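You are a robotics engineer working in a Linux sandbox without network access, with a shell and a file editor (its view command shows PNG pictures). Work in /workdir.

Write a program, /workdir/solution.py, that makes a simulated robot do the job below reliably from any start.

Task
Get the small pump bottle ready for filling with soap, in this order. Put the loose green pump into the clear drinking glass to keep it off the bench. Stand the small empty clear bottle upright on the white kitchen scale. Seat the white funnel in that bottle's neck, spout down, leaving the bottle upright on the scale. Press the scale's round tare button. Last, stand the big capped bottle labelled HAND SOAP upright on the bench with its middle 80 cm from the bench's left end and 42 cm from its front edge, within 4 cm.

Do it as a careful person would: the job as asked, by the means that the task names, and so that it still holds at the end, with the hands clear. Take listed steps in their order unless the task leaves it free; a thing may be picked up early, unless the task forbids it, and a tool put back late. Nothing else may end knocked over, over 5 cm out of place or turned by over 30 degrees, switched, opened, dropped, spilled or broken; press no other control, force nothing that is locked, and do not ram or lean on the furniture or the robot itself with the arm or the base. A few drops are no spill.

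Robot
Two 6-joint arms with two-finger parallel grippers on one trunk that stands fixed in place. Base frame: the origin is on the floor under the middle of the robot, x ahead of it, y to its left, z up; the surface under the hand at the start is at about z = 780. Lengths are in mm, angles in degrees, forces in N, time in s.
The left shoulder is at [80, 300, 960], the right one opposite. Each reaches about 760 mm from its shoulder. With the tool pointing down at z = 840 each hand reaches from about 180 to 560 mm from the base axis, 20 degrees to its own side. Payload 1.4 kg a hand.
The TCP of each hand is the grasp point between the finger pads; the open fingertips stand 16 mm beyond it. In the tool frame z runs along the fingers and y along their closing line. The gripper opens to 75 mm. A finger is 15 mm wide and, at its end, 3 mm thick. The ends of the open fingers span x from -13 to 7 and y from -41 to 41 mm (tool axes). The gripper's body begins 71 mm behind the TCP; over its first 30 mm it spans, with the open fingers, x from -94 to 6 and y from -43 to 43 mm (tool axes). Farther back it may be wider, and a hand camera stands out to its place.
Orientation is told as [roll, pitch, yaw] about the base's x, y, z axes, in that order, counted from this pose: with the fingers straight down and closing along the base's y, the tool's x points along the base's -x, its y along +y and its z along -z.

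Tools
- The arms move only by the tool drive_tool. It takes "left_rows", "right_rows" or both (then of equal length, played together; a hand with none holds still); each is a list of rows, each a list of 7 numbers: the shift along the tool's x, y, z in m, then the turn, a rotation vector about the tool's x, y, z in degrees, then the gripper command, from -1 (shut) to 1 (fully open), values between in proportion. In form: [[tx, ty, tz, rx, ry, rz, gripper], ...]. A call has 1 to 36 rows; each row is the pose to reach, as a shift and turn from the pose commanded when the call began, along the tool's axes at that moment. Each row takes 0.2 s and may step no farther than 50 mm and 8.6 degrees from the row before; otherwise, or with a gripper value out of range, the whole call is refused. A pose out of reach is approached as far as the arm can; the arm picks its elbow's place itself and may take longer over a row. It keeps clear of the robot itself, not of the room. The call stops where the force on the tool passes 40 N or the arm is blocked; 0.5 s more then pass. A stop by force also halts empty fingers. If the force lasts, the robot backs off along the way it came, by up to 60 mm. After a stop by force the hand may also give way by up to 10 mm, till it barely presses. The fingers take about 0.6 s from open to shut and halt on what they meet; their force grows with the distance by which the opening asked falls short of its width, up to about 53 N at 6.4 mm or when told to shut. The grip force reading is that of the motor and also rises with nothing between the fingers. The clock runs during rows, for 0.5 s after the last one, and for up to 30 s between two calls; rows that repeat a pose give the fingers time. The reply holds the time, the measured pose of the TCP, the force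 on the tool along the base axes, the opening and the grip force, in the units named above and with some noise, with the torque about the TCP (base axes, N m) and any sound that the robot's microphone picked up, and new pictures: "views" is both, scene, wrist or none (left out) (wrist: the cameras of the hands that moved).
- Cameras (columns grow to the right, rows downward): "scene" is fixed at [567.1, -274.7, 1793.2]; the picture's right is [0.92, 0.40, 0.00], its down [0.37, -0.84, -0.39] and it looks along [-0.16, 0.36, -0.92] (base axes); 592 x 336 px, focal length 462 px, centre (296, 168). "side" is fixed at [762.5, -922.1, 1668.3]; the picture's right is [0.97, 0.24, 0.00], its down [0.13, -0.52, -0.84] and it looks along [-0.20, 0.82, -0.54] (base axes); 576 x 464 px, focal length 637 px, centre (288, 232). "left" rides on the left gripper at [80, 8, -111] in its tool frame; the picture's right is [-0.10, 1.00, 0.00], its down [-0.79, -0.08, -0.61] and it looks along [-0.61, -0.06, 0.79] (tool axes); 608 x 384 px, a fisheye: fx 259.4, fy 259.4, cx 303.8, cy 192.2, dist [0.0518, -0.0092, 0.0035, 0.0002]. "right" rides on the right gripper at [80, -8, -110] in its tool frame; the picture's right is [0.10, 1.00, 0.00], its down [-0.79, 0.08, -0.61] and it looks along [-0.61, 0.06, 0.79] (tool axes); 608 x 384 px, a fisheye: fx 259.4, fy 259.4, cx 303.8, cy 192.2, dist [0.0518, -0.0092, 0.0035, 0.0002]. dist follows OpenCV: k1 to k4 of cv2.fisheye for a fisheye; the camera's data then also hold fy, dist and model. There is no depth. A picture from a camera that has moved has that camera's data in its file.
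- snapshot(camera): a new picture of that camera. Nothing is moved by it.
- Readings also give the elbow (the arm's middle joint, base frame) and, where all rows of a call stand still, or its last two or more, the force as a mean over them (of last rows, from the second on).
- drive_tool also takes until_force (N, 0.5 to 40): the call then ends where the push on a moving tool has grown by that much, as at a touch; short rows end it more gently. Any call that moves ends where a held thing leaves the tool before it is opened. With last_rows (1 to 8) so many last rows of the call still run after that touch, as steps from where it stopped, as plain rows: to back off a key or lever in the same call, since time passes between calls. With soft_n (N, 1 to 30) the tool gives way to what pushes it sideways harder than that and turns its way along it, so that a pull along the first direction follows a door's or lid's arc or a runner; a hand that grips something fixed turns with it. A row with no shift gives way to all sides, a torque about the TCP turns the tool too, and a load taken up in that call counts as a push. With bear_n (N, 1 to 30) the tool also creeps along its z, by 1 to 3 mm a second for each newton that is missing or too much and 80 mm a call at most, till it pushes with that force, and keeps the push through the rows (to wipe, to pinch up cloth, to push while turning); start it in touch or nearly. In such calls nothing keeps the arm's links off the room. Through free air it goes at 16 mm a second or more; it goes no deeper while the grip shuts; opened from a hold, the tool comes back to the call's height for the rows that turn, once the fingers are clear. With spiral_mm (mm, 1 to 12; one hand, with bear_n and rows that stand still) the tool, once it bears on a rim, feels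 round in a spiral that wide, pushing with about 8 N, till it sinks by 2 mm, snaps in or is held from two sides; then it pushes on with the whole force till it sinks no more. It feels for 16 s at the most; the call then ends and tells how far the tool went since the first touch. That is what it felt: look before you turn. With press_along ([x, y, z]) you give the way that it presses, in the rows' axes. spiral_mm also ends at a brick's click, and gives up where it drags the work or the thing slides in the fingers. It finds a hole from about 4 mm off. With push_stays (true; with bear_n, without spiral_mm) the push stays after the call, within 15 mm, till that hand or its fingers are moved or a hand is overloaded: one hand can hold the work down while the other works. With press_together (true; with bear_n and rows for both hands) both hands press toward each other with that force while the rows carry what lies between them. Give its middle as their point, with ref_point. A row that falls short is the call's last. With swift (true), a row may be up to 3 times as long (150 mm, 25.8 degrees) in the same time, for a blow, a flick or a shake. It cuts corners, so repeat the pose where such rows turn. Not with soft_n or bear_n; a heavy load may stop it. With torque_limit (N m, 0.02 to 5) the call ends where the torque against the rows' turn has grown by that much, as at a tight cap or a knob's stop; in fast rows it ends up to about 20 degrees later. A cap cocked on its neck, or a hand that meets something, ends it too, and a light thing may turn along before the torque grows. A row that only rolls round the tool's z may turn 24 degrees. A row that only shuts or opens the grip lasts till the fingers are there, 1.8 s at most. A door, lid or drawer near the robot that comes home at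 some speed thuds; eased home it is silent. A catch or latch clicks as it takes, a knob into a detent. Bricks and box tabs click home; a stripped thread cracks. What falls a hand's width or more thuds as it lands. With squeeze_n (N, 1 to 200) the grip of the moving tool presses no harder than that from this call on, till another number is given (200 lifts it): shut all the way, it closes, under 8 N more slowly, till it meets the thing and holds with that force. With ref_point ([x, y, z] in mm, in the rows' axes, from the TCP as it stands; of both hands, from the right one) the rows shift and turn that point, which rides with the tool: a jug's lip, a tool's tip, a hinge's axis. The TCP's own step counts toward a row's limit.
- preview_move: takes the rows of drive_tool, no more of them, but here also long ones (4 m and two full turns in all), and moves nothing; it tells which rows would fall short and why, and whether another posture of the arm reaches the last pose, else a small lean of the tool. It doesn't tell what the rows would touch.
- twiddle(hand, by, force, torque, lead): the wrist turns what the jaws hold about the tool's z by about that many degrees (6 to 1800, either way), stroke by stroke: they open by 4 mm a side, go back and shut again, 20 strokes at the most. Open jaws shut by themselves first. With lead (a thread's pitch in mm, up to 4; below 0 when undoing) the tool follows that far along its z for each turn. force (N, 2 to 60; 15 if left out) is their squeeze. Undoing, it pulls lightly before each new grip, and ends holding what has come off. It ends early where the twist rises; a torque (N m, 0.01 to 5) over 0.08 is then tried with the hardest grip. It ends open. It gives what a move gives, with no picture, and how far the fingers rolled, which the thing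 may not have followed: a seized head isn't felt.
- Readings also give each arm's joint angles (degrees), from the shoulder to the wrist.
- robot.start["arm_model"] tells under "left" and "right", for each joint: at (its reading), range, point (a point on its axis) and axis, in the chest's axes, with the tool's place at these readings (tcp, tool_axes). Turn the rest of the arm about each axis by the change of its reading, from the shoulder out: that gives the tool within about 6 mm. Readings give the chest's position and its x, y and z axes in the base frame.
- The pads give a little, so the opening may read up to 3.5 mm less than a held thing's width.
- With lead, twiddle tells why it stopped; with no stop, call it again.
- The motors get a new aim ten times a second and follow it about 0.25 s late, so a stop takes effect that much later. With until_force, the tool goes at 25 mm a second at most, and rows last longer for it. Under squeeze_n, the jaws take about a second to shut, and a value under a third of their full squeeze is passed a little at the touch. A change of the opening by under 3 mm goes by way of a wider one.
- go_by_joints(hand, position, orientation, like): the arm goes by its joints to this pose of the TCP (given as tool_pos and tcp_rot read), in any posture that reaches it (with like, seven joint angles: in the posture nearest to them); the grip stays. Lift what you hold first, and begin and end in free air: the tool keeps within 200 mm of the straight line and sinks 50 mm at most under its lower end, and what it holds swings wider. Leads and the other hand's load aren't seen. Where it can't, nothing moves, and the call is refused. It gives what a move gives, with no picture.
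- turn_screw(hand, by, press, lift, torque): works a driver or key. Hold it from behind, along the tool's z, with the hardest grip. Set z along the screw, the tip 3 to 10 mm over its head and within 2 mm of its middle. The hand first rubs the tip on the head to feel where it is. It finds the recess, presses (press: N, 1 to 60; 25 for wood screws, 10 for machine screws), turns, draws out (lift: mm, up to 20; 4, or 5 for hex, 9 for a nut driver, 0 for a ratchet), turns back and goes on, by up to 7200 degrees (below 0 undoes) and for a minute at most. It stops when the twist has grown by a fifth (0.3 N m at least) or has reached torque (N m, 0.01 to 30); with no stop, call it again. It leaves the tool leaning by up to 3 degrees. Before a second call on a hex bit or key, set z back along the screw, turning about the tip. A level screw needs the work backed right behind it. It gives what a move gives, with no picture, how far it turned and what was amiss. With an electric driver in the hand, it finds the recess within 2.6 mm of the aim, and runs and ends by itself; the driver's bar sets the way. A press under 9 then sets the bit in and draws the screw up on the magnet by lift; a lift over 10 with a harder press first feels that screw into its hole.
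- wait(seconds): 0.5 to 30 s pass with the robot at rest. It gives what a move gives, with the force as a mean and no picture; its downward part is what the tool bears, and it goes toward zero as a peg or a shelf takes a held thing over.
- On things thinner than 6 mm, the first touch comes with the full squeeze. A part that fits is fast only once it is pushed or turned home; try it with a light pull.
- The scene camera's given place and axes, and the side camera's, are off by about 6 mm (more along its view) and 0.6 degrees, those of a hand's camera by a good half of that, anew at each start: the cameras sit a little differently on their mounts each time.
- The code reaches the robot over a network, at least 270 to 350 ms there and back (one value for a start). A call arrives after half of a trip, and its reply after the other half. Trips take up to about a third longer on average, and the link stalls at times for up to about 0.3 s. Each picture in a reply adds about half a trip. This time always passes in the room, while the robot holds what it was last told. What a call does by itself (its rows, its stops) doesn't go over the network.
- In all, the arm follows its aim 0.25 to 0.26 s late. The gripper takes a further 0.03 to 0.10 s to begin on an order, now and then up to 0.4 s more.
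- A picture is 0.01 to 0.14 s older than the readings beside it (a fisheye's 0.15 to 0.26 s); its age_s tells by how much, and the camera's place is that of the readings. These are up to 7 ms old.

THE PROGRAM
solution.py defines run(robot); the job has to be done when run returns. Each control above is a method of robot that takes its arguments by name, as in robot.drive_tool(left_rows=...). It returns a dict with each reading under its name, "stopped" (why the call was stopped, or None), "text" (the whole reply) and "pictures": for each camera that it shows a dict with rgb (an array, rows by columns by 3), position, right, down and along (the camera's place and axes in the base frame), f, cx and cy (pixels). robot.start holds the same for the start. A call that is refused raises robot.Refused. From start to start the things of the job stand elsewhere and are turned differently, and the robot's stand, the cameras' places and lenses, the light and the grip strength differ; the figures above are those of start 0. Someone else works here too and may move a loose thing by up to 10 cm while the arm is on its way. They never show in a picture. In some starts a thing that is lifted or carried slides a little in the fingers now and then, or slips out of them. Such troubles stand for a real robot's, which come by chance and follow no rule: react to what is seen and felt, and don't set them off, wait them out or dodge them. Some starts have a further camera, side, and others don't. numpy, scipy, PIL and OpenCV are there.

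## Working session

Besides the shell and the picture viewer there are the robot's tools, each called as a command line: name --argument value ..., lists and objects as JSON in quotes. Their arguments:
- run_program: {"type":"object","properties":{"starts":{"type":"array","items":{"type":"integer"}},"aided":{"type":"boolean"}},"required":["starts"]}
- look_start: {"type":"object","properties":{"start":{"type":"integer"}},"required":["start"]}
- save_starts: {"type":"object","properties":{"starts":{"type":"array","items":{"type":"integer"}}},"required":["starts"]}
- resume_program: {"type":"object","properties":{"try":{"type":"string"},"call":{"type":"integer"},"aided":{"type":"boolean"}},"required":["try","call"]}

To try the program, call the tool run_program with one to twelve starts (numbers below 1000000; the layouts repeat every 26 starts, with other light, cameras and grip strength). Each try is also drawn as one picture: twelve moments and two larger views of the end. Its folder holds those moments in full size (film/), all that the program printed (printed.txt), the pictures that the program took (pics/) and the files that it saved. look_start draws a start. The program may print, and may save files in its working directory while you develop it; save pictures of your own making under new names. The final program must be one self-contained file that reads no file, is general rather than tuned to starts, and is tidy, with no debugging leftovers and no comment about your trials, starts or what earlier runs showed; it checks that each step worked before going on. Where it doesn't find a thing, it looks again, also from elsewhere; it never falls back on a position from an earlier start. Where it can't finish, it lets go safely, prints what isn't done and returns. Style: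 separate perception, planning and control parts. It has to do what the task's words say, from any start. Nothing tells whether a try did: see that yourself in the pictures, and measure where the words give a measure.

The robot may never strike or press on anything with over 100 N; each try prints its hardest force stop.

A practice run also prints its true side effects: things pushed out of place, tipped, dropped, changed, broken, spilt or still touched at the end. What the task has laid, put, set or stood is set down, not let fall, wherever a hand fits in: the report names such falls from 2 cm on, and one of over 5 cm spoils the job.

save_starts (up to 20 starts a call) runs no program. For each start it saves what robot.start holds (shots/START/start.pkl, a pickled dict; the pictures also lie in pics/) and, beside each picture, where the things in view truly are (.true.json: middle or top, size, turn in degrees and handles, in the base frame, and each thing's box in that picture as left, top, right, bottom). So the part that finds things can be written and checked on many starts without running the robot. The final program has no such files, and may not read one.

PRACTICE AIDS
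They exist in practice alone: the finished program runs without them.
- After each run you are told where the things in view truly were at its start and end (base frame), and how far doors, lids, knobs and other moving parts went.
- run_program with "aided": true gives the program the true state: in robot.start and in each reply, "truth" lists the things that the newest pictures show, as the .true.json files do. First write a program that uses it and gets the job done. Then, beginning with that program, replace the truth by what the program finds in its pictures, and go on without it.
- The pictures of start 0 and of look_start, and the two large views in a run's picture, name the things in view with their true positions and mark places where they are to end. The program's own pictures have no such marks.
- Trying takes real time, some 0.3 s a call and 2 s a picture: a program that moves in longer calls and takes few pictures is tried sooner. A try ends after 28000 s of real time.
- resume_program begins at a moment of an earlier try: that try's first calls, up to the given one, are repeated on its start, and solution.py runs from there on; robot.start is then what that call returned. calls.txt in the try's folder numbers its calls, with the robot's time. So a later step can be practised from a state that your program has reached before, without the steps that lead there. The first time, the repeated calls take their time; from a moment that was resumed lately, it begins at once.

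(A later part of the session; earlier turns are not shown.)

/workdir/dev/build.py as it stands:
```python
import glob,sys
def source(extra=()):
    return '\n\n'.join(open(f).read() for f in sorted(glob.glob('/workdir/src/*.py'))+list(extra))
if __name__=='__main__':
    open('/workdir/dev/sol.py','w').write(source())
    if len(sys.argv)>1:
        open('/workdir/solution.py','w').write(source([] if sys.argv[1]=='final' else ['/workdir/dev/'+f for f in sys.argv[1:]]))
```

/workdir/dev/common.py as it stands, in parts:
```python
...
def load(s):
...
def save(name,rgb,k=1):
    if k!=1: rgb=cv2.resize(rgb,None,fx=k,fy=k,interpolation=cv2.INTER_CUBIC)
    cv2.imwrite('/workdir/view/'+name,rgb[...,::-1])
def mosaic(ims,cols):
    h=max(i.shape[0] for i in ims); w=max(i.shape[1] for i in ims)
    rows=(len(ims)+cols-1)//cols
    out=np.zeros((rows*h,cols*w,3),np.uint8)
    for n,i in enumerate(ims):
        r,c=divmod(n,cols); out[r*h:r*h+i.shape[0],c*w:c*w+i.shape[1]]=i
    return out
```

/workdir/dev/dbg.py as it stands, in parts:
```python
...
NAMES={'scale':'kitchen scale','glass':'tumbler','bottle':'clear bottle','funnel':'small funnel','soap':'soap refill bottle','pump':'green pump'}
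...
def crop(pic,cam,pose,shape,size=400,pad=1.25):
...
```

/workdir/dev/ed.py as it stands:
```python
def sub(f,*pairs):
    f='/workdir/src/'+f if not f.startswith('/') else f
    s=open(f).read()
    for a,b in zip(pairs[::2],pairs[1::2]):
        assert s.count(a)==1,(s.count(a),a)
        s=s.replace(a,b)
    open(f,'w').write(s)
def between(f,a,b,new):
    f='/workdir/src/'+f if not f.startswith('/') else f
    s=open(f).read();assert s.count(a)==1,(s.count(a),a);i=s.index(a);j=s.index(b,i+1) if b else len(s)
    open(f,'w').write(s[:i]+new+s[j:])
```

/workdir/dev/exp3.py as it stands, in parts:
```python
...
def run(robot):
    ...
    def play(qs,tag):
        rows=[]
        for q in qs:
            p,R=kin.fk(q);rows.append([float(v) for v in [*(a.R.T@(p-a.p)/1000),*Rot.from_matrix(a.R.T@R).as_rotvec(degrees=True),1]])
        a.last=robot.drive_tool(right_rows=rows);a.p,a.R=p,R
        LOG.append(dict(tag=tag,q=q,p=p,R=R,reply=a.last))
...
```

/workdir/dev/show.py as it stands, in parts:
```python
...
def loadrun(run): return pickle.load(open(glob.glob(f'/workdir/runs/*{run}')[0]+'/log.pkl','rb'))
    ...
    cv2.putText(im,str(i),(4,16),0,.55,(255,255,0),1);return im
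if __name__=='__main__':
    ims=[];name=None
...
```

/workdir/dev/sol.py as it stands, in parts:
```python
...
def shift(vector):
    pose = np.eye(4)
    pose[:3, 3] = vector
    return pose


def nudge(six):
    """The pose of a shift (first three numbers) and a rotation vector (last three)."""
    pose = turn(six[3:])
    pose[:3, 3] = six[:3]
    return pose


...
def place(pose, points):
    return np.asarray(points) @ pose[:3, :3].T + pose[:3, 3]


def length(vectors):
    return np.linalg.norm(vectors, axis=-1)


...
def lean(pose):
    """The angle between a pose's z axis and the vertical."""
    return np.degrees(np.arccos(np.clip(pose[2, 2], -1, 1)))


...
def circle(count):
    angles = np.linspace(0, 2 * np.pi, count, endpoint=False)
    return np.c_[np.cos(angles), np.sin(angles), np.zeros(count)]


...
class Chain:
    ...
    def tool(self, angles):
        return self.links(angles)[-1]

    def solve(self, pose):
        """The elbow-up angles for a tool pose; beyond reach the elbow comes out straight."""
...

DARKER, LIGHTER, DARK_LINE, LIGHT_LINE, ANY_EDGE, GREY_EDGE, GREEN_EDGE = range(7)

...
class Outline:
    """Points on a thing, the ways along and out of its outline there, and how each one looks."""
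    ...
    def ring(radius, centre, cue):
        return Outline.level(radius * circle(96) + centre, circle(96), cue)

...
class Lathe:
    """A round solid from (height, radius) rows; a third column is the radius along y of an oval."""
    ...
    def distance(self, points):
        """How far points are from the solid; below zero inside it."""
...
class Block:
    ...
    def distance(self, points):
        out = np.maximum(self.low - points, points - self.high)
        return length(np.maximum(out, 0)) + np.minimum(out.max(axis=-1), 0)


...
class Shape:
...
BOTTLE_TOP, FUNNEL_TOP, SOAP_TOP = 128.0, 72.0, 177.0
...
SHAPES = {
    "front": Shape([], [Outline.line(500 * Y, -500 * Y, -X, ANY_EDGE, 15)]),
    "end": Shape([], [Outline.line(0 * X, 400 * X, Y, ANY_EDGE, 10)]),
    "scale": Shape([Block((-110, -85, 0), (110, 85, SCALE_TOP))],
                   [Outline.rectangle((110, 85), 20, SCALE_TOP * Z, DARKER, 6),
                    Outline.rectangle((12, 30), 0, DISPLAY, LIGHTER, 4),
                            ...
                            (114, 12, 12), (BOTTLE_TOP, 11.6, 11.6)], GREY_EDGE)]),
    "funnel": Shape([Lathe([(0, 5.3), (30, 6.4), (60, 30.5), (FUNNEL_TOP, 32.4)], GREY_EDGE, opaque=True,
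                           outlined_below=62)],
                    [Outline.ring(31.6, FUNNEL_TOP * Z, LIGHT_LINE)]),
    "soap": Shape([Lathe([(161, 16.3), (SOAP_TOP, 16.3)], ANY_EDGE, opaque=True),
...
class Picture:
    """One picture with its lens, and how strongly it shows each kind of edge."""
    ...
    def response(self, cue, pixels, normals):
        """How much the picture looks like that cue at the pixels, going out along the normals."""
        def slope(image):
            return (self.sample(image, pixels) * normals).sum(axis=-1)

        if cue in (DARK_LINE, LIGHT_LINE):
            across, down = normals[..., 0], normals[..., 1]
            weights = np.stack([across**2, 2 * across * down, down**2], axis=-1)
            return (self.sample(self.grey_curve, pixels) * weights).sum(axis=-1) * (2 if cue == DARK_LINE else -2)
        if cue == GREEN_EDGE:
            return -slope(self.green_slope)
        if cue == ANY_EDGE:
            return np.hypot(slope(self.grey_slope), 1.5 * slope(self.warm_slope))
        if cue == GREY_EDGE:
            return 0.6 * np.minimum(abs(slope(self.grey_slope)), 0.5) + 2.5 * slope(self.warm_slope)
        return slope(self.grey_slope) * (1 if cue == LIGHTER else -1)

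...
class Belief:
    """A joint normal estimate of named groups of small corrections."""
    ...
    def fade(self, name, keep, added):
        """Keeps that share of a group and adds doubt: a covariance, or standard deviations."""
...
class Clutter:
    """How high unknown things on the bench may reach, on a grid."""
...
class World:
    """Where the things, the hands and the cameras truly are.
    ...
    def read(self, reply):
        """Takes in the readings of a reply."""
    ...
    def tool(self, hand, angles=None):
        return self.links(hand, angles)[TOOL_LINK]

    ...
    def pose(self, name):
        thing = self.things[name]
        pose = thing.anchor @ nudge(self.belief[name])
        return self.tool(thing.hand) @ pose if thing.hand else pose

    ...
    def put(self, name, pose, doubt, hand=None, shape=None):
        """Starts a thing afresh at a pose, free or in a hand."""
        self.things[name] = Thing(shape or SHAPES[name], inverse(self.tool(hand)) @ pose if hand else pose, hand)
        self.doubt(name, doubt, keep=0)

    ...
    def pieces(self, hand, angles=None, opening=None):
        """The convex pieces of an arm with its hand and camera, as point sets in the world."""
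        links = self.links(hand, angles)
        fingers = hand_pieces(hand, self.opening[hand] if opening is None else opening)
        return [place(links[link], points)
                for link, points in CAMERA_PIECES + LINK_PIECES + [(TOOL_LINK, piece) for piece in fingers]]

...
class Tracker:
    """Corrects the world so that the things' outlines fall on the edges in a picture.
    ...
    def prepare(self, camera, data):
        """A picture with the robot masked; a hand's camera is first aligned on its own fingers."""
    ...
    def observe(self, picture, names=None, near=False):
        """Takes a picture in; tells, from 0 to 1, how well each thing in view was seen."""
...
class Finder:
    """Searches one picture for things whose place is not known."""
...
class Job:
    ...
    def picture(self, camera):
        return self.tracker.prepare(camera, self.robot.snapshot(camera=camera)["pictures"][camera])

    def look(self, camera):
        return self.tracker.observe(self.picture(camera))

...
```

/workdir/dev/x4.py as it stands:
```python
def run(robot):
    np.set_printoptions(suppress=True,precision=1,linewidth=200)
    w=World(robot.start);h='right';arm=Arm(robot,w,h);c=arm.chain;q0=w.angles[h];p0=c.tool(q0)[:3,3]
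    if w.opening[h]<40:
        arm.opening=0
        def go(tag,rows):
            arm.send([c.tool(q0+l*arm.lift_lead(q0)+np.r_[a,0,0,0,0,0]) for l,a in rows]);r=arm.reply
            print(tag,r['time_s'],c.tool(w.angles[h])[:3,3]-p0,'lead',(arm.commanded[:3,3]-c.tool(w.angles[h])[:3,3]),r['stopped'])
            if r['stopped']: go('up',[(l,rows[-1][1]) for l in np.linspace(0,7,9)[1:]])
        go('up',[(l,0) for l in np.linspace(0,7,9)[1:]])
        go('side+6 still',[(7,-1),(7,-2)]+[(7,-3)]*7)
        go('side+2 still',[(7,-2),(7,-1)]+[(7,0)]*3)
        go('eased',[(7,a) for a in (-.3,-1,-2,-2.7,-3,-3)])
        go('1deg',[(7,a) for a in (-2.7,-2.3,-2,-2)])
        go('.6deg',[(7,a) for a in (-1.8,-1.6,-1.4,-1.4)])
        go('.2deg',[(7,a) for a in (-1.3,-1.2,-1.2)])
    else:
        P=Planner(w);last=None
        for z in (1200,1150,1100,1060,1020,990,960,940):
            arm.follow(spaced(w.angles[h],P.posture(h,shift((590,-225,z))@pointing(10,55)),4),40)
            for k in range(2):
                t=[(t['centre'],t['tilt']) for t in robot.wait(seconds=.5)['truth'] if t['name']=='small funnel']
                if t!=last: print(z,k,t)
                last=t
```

```bash
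cd /workdir/dev; export OMP_NUM_THREADS=1; cat > t28.py <<'E'
from show import *
log,looks,M=loadrun('012_start6')
w=World(log[0][2]);w.read(log[59][2]);T=w.tool('right')
for r in log[62][1]['right_rows']:
    P=T@nudge(np.array(r[:6])*np.repeat((1000,1),3));q=w.chains['right'].solve(P)
    pts=np.vstack(w.pieces('right',q,75))
    print(P[:3,3].round(),round(180-lean(P)),pts[:,2].min().round(),SHAPES['funnel'].distance(pts-(653,-219,780)).min().round(),end=' | ')
print([ (i,[(t['centre'],t['tilt']) for t in l[2]['truth'] if t['name']=='small funnel']) for i,l in enumerate(log) if 58<=i<=64])
E
python t28.py; cat ../runs/016_start6/calls.txt | tail -3; grep -h "true" ../runs/012_start{1,2,7,11}/trace.txt | grep -c tumbler
```

```text
[  91. -537. 1054.] 42 911.0 530.0 | [ 113. -551. 1053.] 43 912.0 529.0 | [ 149. -568. 1050.] 44 913.0 526.0 | [ 186. -579. 1046.] 44 914.0 519.0 | [ 225. -584. 1041.] 45 916.0 513.0 | [ 264. -584. 1035.] 46 917.0 485.0 | [ 302. -579. 1028.] 47 919.0 456.0 | [ 340. -569. 1020.] 48 921.0 425.0 | [ 376. -555. 1012.] 49 923.0 390.0 | [ 409. -537. 1003.] 49 925.0 354.0 | [ 441. -516.  993.] 50 923.0 317.0 | [ 470. -492.  983.] 51 922.0 280.0 | [ 497. -464.  973.] 51 920.0 242.0 | [ 520. -435.  962.] 52 918.0 203.0 | [ 540. -403.  951.] 53 917.0 165.0 | [ 558. -369.  940.] 53 914.0 128.0 | [ 572. -335.  929.] 54 901.0 94.0 | [ 583. -299.  917.] 55 888.0 65.0 | [ 590. -262.  905.] 55 874.0 45.0 | [ 594. -237.  897.] 56 865.0 40.0 | [ 595. -225.  893.] 56 860.0 38.0 | [ 595. -225.  893.] 56 860.0 38.0 | [(58, [([653.0, -219.0, 816.0], 0)]), (59, [([653.0, -219.0, 816.0], 0)]), (60, [([653.0, -219.0, 816.0], 0)]), (61, [([653.0, -219.0, 816.0], 0)]), (62, [([599.0, -284.0, 799.0], 67)]), (63, [([594.0, -282.0, 799.0], 67)]), (64, [([596.0, -282.0,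 799.0], 67)])]
83 168.8 s drive_tool
84 170.1 s wait
85 171.4 s wait
0
```

```bash
cd /workdir/dev; export OMP_NUM_THREADS=1; cat > t29.py <<'E'
from show import *
for run,a,b in (('012_start9',156,168),('012_start2',98,108),('012_start1',155,162)):
    log,looks,M=loadrun(run)
    print([(i,*[(t['tilt'],t['foot_top_z'][0]) for t in l[2]['truth'] if t['name']=='soap refill bottle']) for i,l in enumerate(log) if a<=i<=b and l[0]!='snapshot'])
    print([(l[0],round(lean(l[3]['soap'])),l[3]['soap'][2,3].round(),round(l[4].get('soap',0),2)) for l in looks if a<=l[0]<=b])
E
python t29.py | sed 's/np.float64//g'; python show.py 012_start9 157 160 012_start1 159
```

```text
[(156, (0, 780.0)), (158, (0, 780.0)), (159, (3, 785.0)), (161, (4, 783.0)), (163, (3, 780.0)), (164, (5, 780.0)), (165, (6, 779.0)), (166, (7, 779.0)), (167, (9, 779.0))]
[(157, 0, (780.0), 0.8), (160, 2, (790.0), 0.81), (162, 2, (789.0), 0.8), (168, 7, (787.0), 0.76)]
[(98, (0, 780.0)), (100, (0, 780.0)), (101, (2, 799.0)), (103, (1, 796.0)), (105, (2, 780.0)), (106, (3, 785.0)), (107, (4, 784.0)), (108, (5, 784.0))]
[(99, 0, (780.0), 0.72), (102, 2, (801.0), 0.69), (104, 2, (797.0), 0.72)]
[(155, (0, 780.0)), (157, (0, 780.0)), (158, (3, 779.0)), (160, (2, 779.0)), (162, (1, 780.0))]
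[(156, 0, (780.0), 0.66), (159, 4, (787.0), 0.66), (161, 3, (786.0), 0.68)]
```

View /workdir/view/a.png

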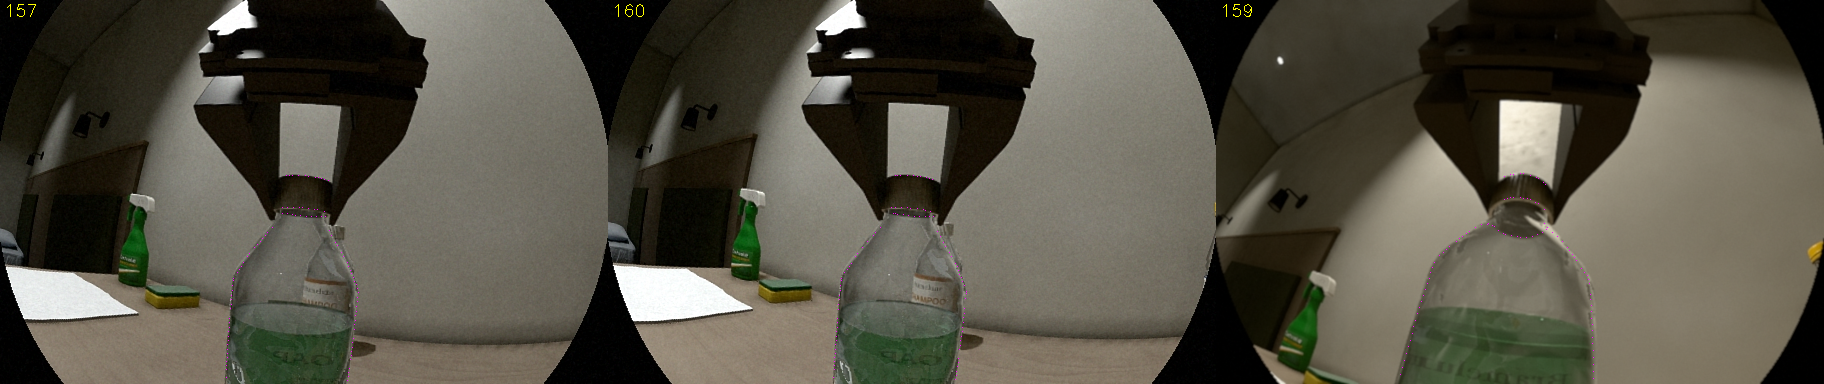

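```bash
cd /workdir/dev; export OMP_NUM_THREADS=1; python - <<'E'
from ed import *
sub('c_shapes.py','GREY_EDGE, GREEN_EDGE = range(7)','GREY_EDGE, GREEN_EDGE, RIM = range(8)',
'32.4)], GREY_EDGE, opaque=True','32.4)], ANY_EDGE, opaque=True','FUNNEL_TOP * Z, LIGHT_LINE)','FUNNEL_TOP * Z, RIM)')
sub('d_perception.py','''        if cue == GREEN_EDGE:''','''        if cue == RIM:
            return np.maximum(self.response(LIGHT_LINE, pixels, normals), 0) + 0.7 * self.response(ANY_EDGE, pixels, normals)
        if cue == GREEN_EDGE:''')
E
python build.py; cat > t30.py <<'E'
from show import *
import sol
class Fixed(World):
    def camera(self,p): return self.cam@nudge(self.belief['scene'])
    def __init__(s,cam):
        s.belief=Belief();s.things={};s.cam=cam;s.clutter=Clutter()
        for c in ('scene','side','left','right'): s.belief.fade(c,0,[.01]*6)
    @staticmethod
    def arm_groups(h): return []
def getpic(log,look):
    i,c=look[:2];pic=Picture(c,next(l[2]['pictures'][c] for l in log[i::-1] if c in l[2]['pictures']));pic.open=np.unpackbits(look[5])[:pic.open.size].reshape(pic.open.shape);return pic
def truth_at(log,i,name):
    for l in log[i::-1]:
        for t in l[2].get('truth') or []:
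            if t['name']==NAMES[name]: return t
MID={'funnel':36,'bottle':64,'soap':88,'glass':46,'scale':9,'pump':-54}
def cases(pat,name):
    for f in sorted(glob.glob(f'/workdir/runs/{pat}*/log.pkl')):
        log,looks,_=pickle.load(open(f,'rb'))
        for l in looks:
            if name in l[4]:
                t=truth_at(log,l[0],name);off=l[3]['scale'][:3,3]+9*Z-truth_at(log,l[0],'scale')['centre']
                if length(place(l[3][name],MID[name]*Z)-off-t['centre'])<12: yield f.split('/')[-2],l,getpic(log,l)
def trial(l,pic,name,pose,doubt,shape=None):
    w=Fixed(l[2])
    for n,p in l[3].items():
        if n in SHAPES and n!=name: w.put(n,p,[.01]*6)
    w.put(name,pose,doubt,shape=shape);s=Tracker(w).observe(pic,[name]).get(name,np.nan);return s,w.pose(name)
if __name__=='__main__':
    prof=[(0, 5.3), (30, 6.4), (60, 30.5), (FUNNEL_TOP, 32.4)]
    V={'old':Shape([Lathe(prof,GREY_EDGE,True,outlined_below=62)],[Outline.ring(31.6,72*Z,LIGHT_LINE)]),
    'any+line':Shape([Lathe(prof,ANY_EDGE,True,outlined_below=70)],[Outline.ring(31.6,72*Z,LIGHT_LINE)]),
    'any+rim':Shape([Lathe(prof,ANY_EDGE,True,outlined_below=70)],[Outline.ring(31.6,72*Z,RIM)]),
    'any+any':Shape([Lathe(prof,ANY_EDGE,True,outlined_below=70)],[Outline.ring(31.6,72*Z,ANY_EDGE)])}
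    C=list(cases('012','funnel'));rng=np.random.default_rng(0);np.set_printoptions(precision=2)
    G={'scene':[c for c in C if c[1][1]=='scene'][::2],'close':[c for c in C if length(c[1][2][:3,3]-c[1][3]['funnel'][:3,3])<230],'far':[c for c in C if 230<length(c[1][2][:3,3]-c[1][3]['funnel'][:3,3])<600][::3]}
    for g,cs in G.items():
        for v,sh in V.items():
            a=[trial(l,p,'funnel',l[3]['funnel'],[3,3,2,1,1,1],sh)[0] for _,l,p in cs]
            b=[trial(l,p,'funnel',shift(50*circle(7)[i%7])@l[3]['funnel'],[3,3,2,1,1,1],sh)[0] for i,(_,l,p) in enumerate(cs)]
            print(g,len(cs),v,np.nanpercentile(a,[0,10,50,90]),np.nanpercentile(b,[50,90,100]))
E
time python t30.py
```

```text
Still running in the background as job /tmp/bash_jobs.1000/7d7dfb8e9a80 (pid 3566).
```

```bash
cat /tmp/bash_jobs.1000/7d7dfb8e9a80/stdout /tmp/bash_jobs.1000/7d7dfb8e9a80/stderr; free -m; top -bn1 | head -10
```

```text
               total        used        free      shared  buff/cache   available
Mem:            3984        3899          83          13          38          83
Swap:              0           0           0
top - 12:56:22 up  1:52,  0 users,  load average: 4.20, 3.13, 1.79
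Tasks: 82 total, 4 running, 78 sleep, 0 d-sleep, 0 stopped, 0 zombie
%Cpu(s):  0.4 us, 86.4 sy,  0.0 ni,  0.0 id, 11.6 wa,  0.0 hi,  1.5 si,  0.0 st 
MiB Mem :   3984.7 total,     84.1 free,   3900.7 used,     37.1 buff/cache     
MiB Swap:      0.0 total,      0.0 free,      0.0 used.     84.1 avail Mem 

  PID USER      PR  NI    VIRT    RES    SHR S  %CPU  %MEM     TIME+ COMMAND
   51 root      20   0       0      0      0 R  49.2   0.0  10:24.70 kswapd0
  439 root      20   0   24712  14904   1420 R  16.2   0.4   2:35.14 python3.13
 3571 agent     20   0 4235444   3.7g    472 R   6.8  95.2   3:44.85 python3.13
```

```bash
kill -- -$(cat /tmp/bash_jobs.1000/7d7dfb8e9a80/pid); cd /workdir/dev; export OMP_NUM_THREADS=1; python - <<'E'
from ed import *
between('/workdir/dev/t30.py','def getpic','def truth_at','''def getpic(log,look):
    i,c=look[:2];return next(l[2]['pictures'][c] for l in log[i::-1] if c in l[2]['pictures'])
def mkpic(look,data):
    pic=Picture(look[1],data);pic.open=np.unpackbits(look[5])[:pic.open.size].reshape(pic.open.shape);return pic
''')
sub('/workdir/dev/t30.py','    w=Fixed(l[2])\n','    w=Fixed(l[2]);pic=mkpic(l,pic)\n')
E
time timeout 500 python t30.py
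```

```text
scene 20 old [0.57 0.67 0.91 0.94] [0.14 0.21 0.47]
scene 20 any+line [0.56 0.68 0.89 0.91] [0.14 0.22 0.46]
scene 20 any+rim [0.67 0.77 0.88 0.9 ] [0.17 0.27 0.5 ]
scene 20 any+any [0.68 0.71 0.8  0.83] [0.14 0.3  0.49]
close 76 old [0.11 0.13 0.46 0.66] [0.15 0.39 0.55]
close 76 any+line [0.3  0.47 0.77 0.86] [0.18 0.44 0.69]
close 76 any+rim [0.3  0.48 0.8  0.88] [0.21 0.45 0.69]
close 76 any+any [0.3  0.48 0.79 0.87] [0.2  0.47 0.69]
far 53 old [0.09 0.25 0.53 0.68] [0.15 0.23 0.38]
far 53 any+line [0.37 0.61 0.76 0.84] [0.17 0.26 0.57]
far 53 any+rim [0.22 0.68 0.79 0.85] [0.19 0.33 0.6 ]
far 53 any+any [0.24 0.65 0.75 0.8 ] [0.17 0.26 0.6 ]
real	1m12.845s
user	1m10.091s
sys	0m2.398s
```

```bash
cd /workdir/dev; export OMP_NUM_THREADS=1; sed -i 's/outlined_below=62/outlined_below=70/' ../src/c_shapes.py; python build.py; cat > t31.py <<'E'
from t30 import *
name=sys.argv[2]
C=[c for c in cases(sys.argv[1],name) if length(c[1][2][:3,3]-c[1][3][name][:3,3])<260]
A=sorted([(*trial(l,p,name,l[3][name],[3,3,2,1,1,1]),r,l,p) for r,l,p in C],key=lambda x:np.nan_to_num(x[0],nan=1))
B=sorted([(*trial(l,p,name,shift(50*circle(7)[i%7])@l[3][name],[3,3,2,1,1,1]),r,l,p) for i,(r,l,p) in enumerate(C)],key=lambda x:-np.nan_to_num(x[0]))
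ims=[]
for s,P,r,l,p in A[:10:2]+B[:10:2]:
    im=crop(mkpic(l,p),l[2],P,SHAPES[name],300,1.5);cv2.putText(im,f'{r[4:]} {l[0]} {s:.2f}',(4,16),0,.55,(255,255,0),1);ims.append(im)
save('a.png',mosaic(ims,5))
E
timeout 300 python t31.py 012 funnel; ./tr 012_start2 3 10
```

```text
 3 find front scene 0.72[226. 4.] 0.29[199. 3.] 0.19[166. -1.] 0.18[262. -3.]
 3 find scale scene 0.68[484. 283.] 0.27[448. 281.] 0.27[516. 283.] 0.23[584. 630.]
 3 find soap scene 0.61[683. 109.] 0.09[529. 479.] 0.06[570. 479.] 0.06[524. 436.]
 3 find pump scene 0.81[425. -36.] 0.67[418. -68.]
 3 find funnel scene 0.75[ 623. -116.] 0.46[ 530. -441.] 0.39[ 892. -225.] 0.33[ 593. -333.]
 3 find glass scene 0.41[ 734. -543.] 0.36[ 707. -540.] 0.33[ 879. -268.] 0.30[ 704. -580.]
 3 find bottle scene 0.37[536. 123.] 0.28[ 537. -481.] 0.26[ 889. -229.] 0.26[ 605. -311.]
 3 look scene 0 fro0.94 sca0.83 soa0.64 pum0.74 fun0.93 gla0.40 bot0.55
 3 CALIBRATE left
 4 move left t 18.4 [ 382.7 288.5 1013.3] err [-0.1 0.4 -0.6] F [-2.9 1.9 -1.6] w 75.0
 5 look left [4.1 5.1 4.8] sca0.89 soa0.81 pum0.78 fun0.55 gla0.04 bot0.63
 6 move left t 22.6 [ 221.1 569.2 1041. ] err [-2.1 0.8 -0.5] F [1.7 1.1 1.7] w 75.0
 7 look left [ 0.6 -4.3 -1.5] sca0.98
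 7 find end left 0.77[224. 806.] 0.34[227. 828.] 0.22[ 216. 1243.] 0.18[227. 756.]
 7 look left [-0. 0. 0.] end0.92
 7 CALIBRATE right
 8 move left t 25.7 [ 81.9 526.9 1051.1] err [ 2.4 0.9 -0.1] F [1.1 1. 2. ] w 75.0
 9 move right t 32.5 [379. 139.5 966. ] err [-1.4 -1.8 2.4] F [-3.6 -4.8 -1.4] w 75.0
 10 look right [ 1.7 11.2 6.7] fro0.85 sca0.85 soa0.49 bot0.65 end0.90
 10 PICK pump
 10 plan grasp ('pump',) None
 10 TROUBLE no plan
```

View /workdir/view/a.png

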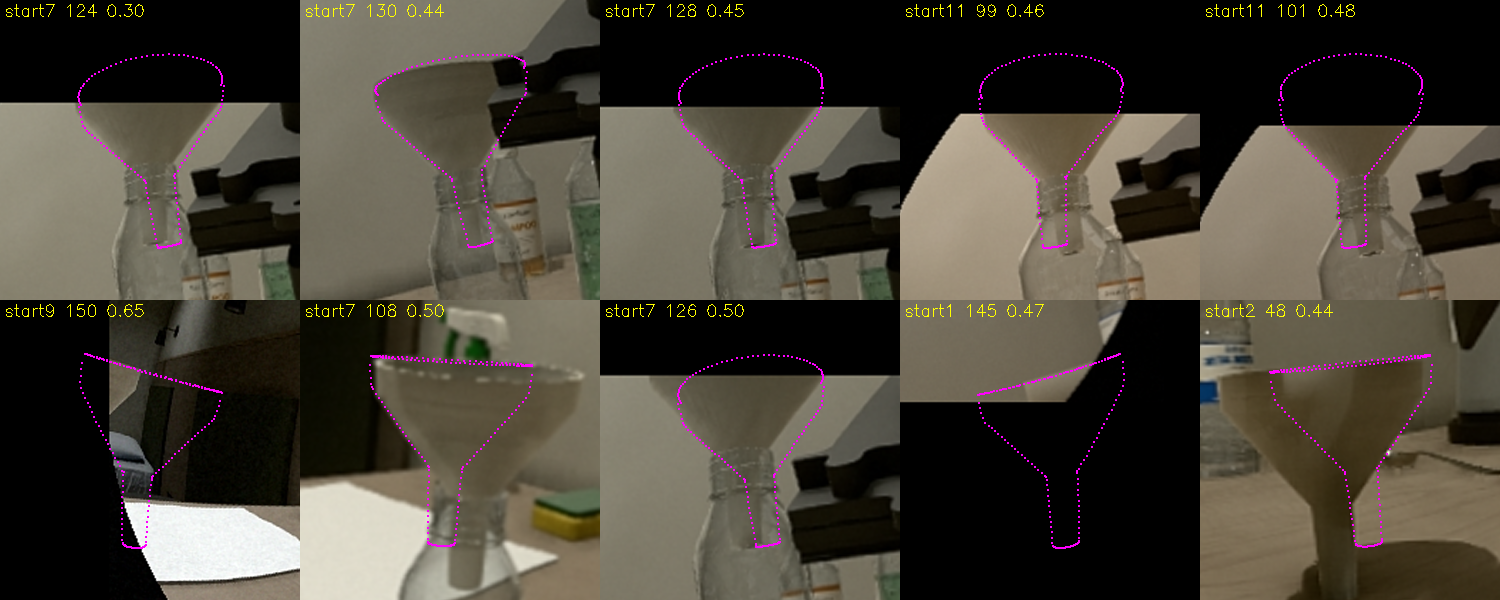

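```bash
cd /workdir/dev; export OMP_NUM_THREADS=1; python - <<'E'
from t30 import *
ims=[]
for r in ('012_start2','012_start11'):
    log,looks,_=loadrun(r);ims.append(cv2.resize(log[3][2]['pictures']['scene'],None,fx=1.5,fy=1.5,interpolation=cv2.INTER_CUBIC))
save('a.png',mosaic(ims,2))
E
./tr 012_start11 3 3; cat t16.py t17.py
```

```text
 3 find front scene 0.76[276. -1.] 0.25[243. 1.] 0.22[203. 3.] 0.19[12. 3.]
 3 find scale scene 0.82[536. 89.] 0.33[570. 89.] 0.24[670. 337.] 0.22[668. 464.]
 3 find soap scene 0.67[750. -79.] 0.12[824. 357.] 0.12[820. 293.] 0.11[618. 291.]
 3 find pump scene 0.85[ 476. -228.] 0.69[ 468. -260.]
 3 find funnel scene 0.71[ 670. -185.] 0.51[ 614. -620.] 0.50[ 599. -683.] 0.47[ 645. -481.]
 3 find glass scene 0.86[381. -95.] 0.41[ 413. -117.] 0.35[300. -12.] 0.33[313. -60.]
 3 find bottle scene 0.28[ 611. -511.] 0.26[ 585. -655.] 0.25[ 651. -520.] 0.21[ 619. -668.]
 3 TROUBLE cheat
 3 look scene 0 fro0.94 sca0.95 soa0.70 pum0.84 fun0.96 gla0.97 bot0.46
 3 CALIBRATE left
from dbg import *
import sys
from multiprocessing import Pool
S=sorted(int(d) for d in os.listdir('/workdir/shots'));cam=sys.argv[1];names=sys.argv[2:] or list(LOOKS)
def one(s):
    cv2.setNumThreads(1)
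    st,T=load(s);P=true_poses(T);w=World(st);tr=Tracker(w);out=[]
    pic=tr.prepare(cam,st['pictures'][cam]);f=Finder(w,pic)
    for n in names:
        if n not in P: continue
        vis=pic.shows(f.pixels(place(P[n],np.vstack([p for _,p in LOOKS[n].patches])))).mean()
        t=time.time();R=f.find_front() if n=='front' else f.find_end() if n=='end' else f.find(n,LOOKS[n]);t=time.time()-t
        ok=[length(p[:2,3]-P[n][:2,3])<(35 if cam=='scene' else 50) and (n not in('scale','pump') or length(as_six(inverse(p)@P[n])[3:])<25) for _,p in R]
        good=max([r[0] for r,o in zip(R,ok) if o],default=0);bad=[(round(r[0],2),place(inverse(P['scale']),r[1][:3,3])[:2]+[480,280]) for r,o in zip(R,ok) if not o]
        if good: w.put(n,R[ok.index(True)][1],[1]*6);f.rule_out(n)
        elif n=='front': w.put(n,P[n],[1]*6)
        out.append((n,s,vis,good,bad[0] if bad else (0,0),t))
    return out
with Pool(2) as p: O=sum(p.map(one,S),[])
np.set_printoptions(precision=2)
for n in names:
    A=[o for o in O if o[0]==n];V=[o for o in A if o[2]>.9]
    print(n,len(V),'good',np.percentile([o[3] for o in V],[0,10,50]),'bad',np.percentile([o[4][0] for o in A],[50,90,100]),'t',np.mean([o[5] for o in A]).round(2))
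    for o in V:
        if o[3]<o[4][0]*1.25: print('   ',o[1],round(o[3],2),o[4][0],np.round(o[4][1]))
from dbg import *
import sys
from multiprocessing import Pool
D=pickle.load(open('posed.pkl','rb'));st=load(0)[0];names=sys.argv[1:] or ['soap','pump','funnel','glass','bottle']
def one(i):
    cv2.setNumThreads(1)
    c,data,op,cam,P=D[i];w=World(st);pic=Picture('scene',data);pic.open=op.copy();pic.stated=cam;f=Finder(w,pic);out=[]
    for n in names:
        if n not in P: continue
        vis=pic.shows(f.pixels(place(P[n],np.vstack([p for _,p in LOOKS[n].patches])))).mean()
        t=time.time();R=f.find(n,LOOKS[n],P[n][:3,3],130);t=time.time()-t
        ok=[length(p[:2,3]-P[n][:2,3])<8 and (n not in('scale','pump') or length(as_six(inverse(p)@P[n])[3:])<25) for _,p in R]
        good=max([r[0] for r,o in zip(R,ok) if o],default=0);bad=[(round(r[0],2),r[1][:2,3]-P[n][:2,3]) for r,o in zip(R,ok) if not o]
        out.append((n,i,vis,good,bad[0] if bad else (0,0),t))
    return out
with Pool(2) as p: O=sum(p.map(one,range(len(D))),[])
np.set_printoptions(precision=2)
for n in names:
    A=[o for o in O if o[0]==n];V=[o for o in A if o[2]>.9]
    print(n,len(V),'good',np.percentile([o[3] for o in V],[0,10,50]),'bad',np.percentile([o[4][0] for o in A],[50,90,100]),'t',np.mean([o[5] for o in A]).round(2))
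    print('   ',*[(o[1],float(round(o[3],2)),float(o[4][0])) for o in V if o[3]<o[4][0]*1.05 or o[3]==0][:20])Traceback (most recent call last):
  File "<stdin>", line 4, in <module>
cv2.error: OpenCV(4.12.0) :-1: error: (-5:Bad argument) in function 'resize'
> Overload resolution failed:
>  - src is not a numpy array, neither a scalar
>  - Expected Ptr<cv::UMat> for argument 'src'
```

View /workdir/view/a.png

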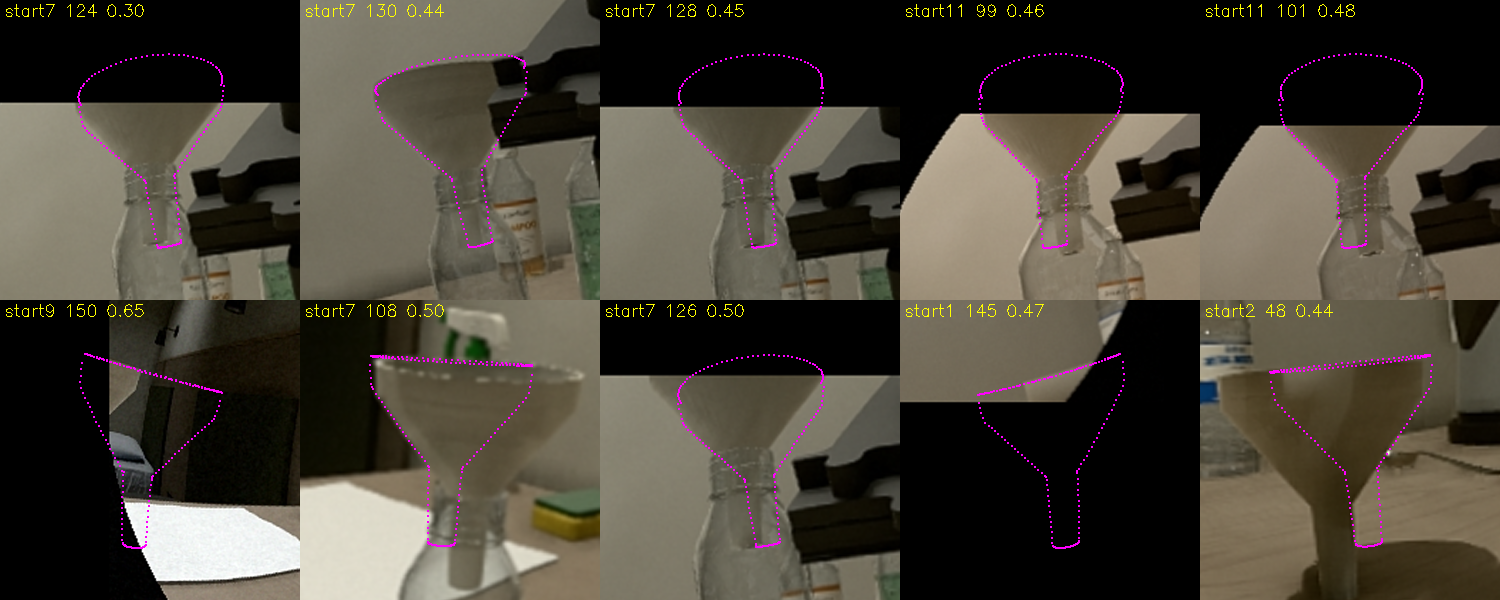

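```bash
cd /workdir/dev; export OMP_NUM_THREADS=1; rm ../view/a.png; python - <<'E'
from t30 import *
ims=[]
for r in ('012_start2','012_start11'):
    log,looks,_=loadrun(r);w=World(log[0][2]);w.read(log[2][2]);pic=Tracker(w).prepare('scene',log[3][2]['pictures']['scene']);f=Finder(w,pic)
    ims+=[pic.rgb.astype(np.uint8),(np.dstack([f.tints[k] for k in ('grey','busy','white')])*255).astype(np.uint8)]
save('a.png',mosaic(ims,2),1.3)
E
```

```text
(no output)
```

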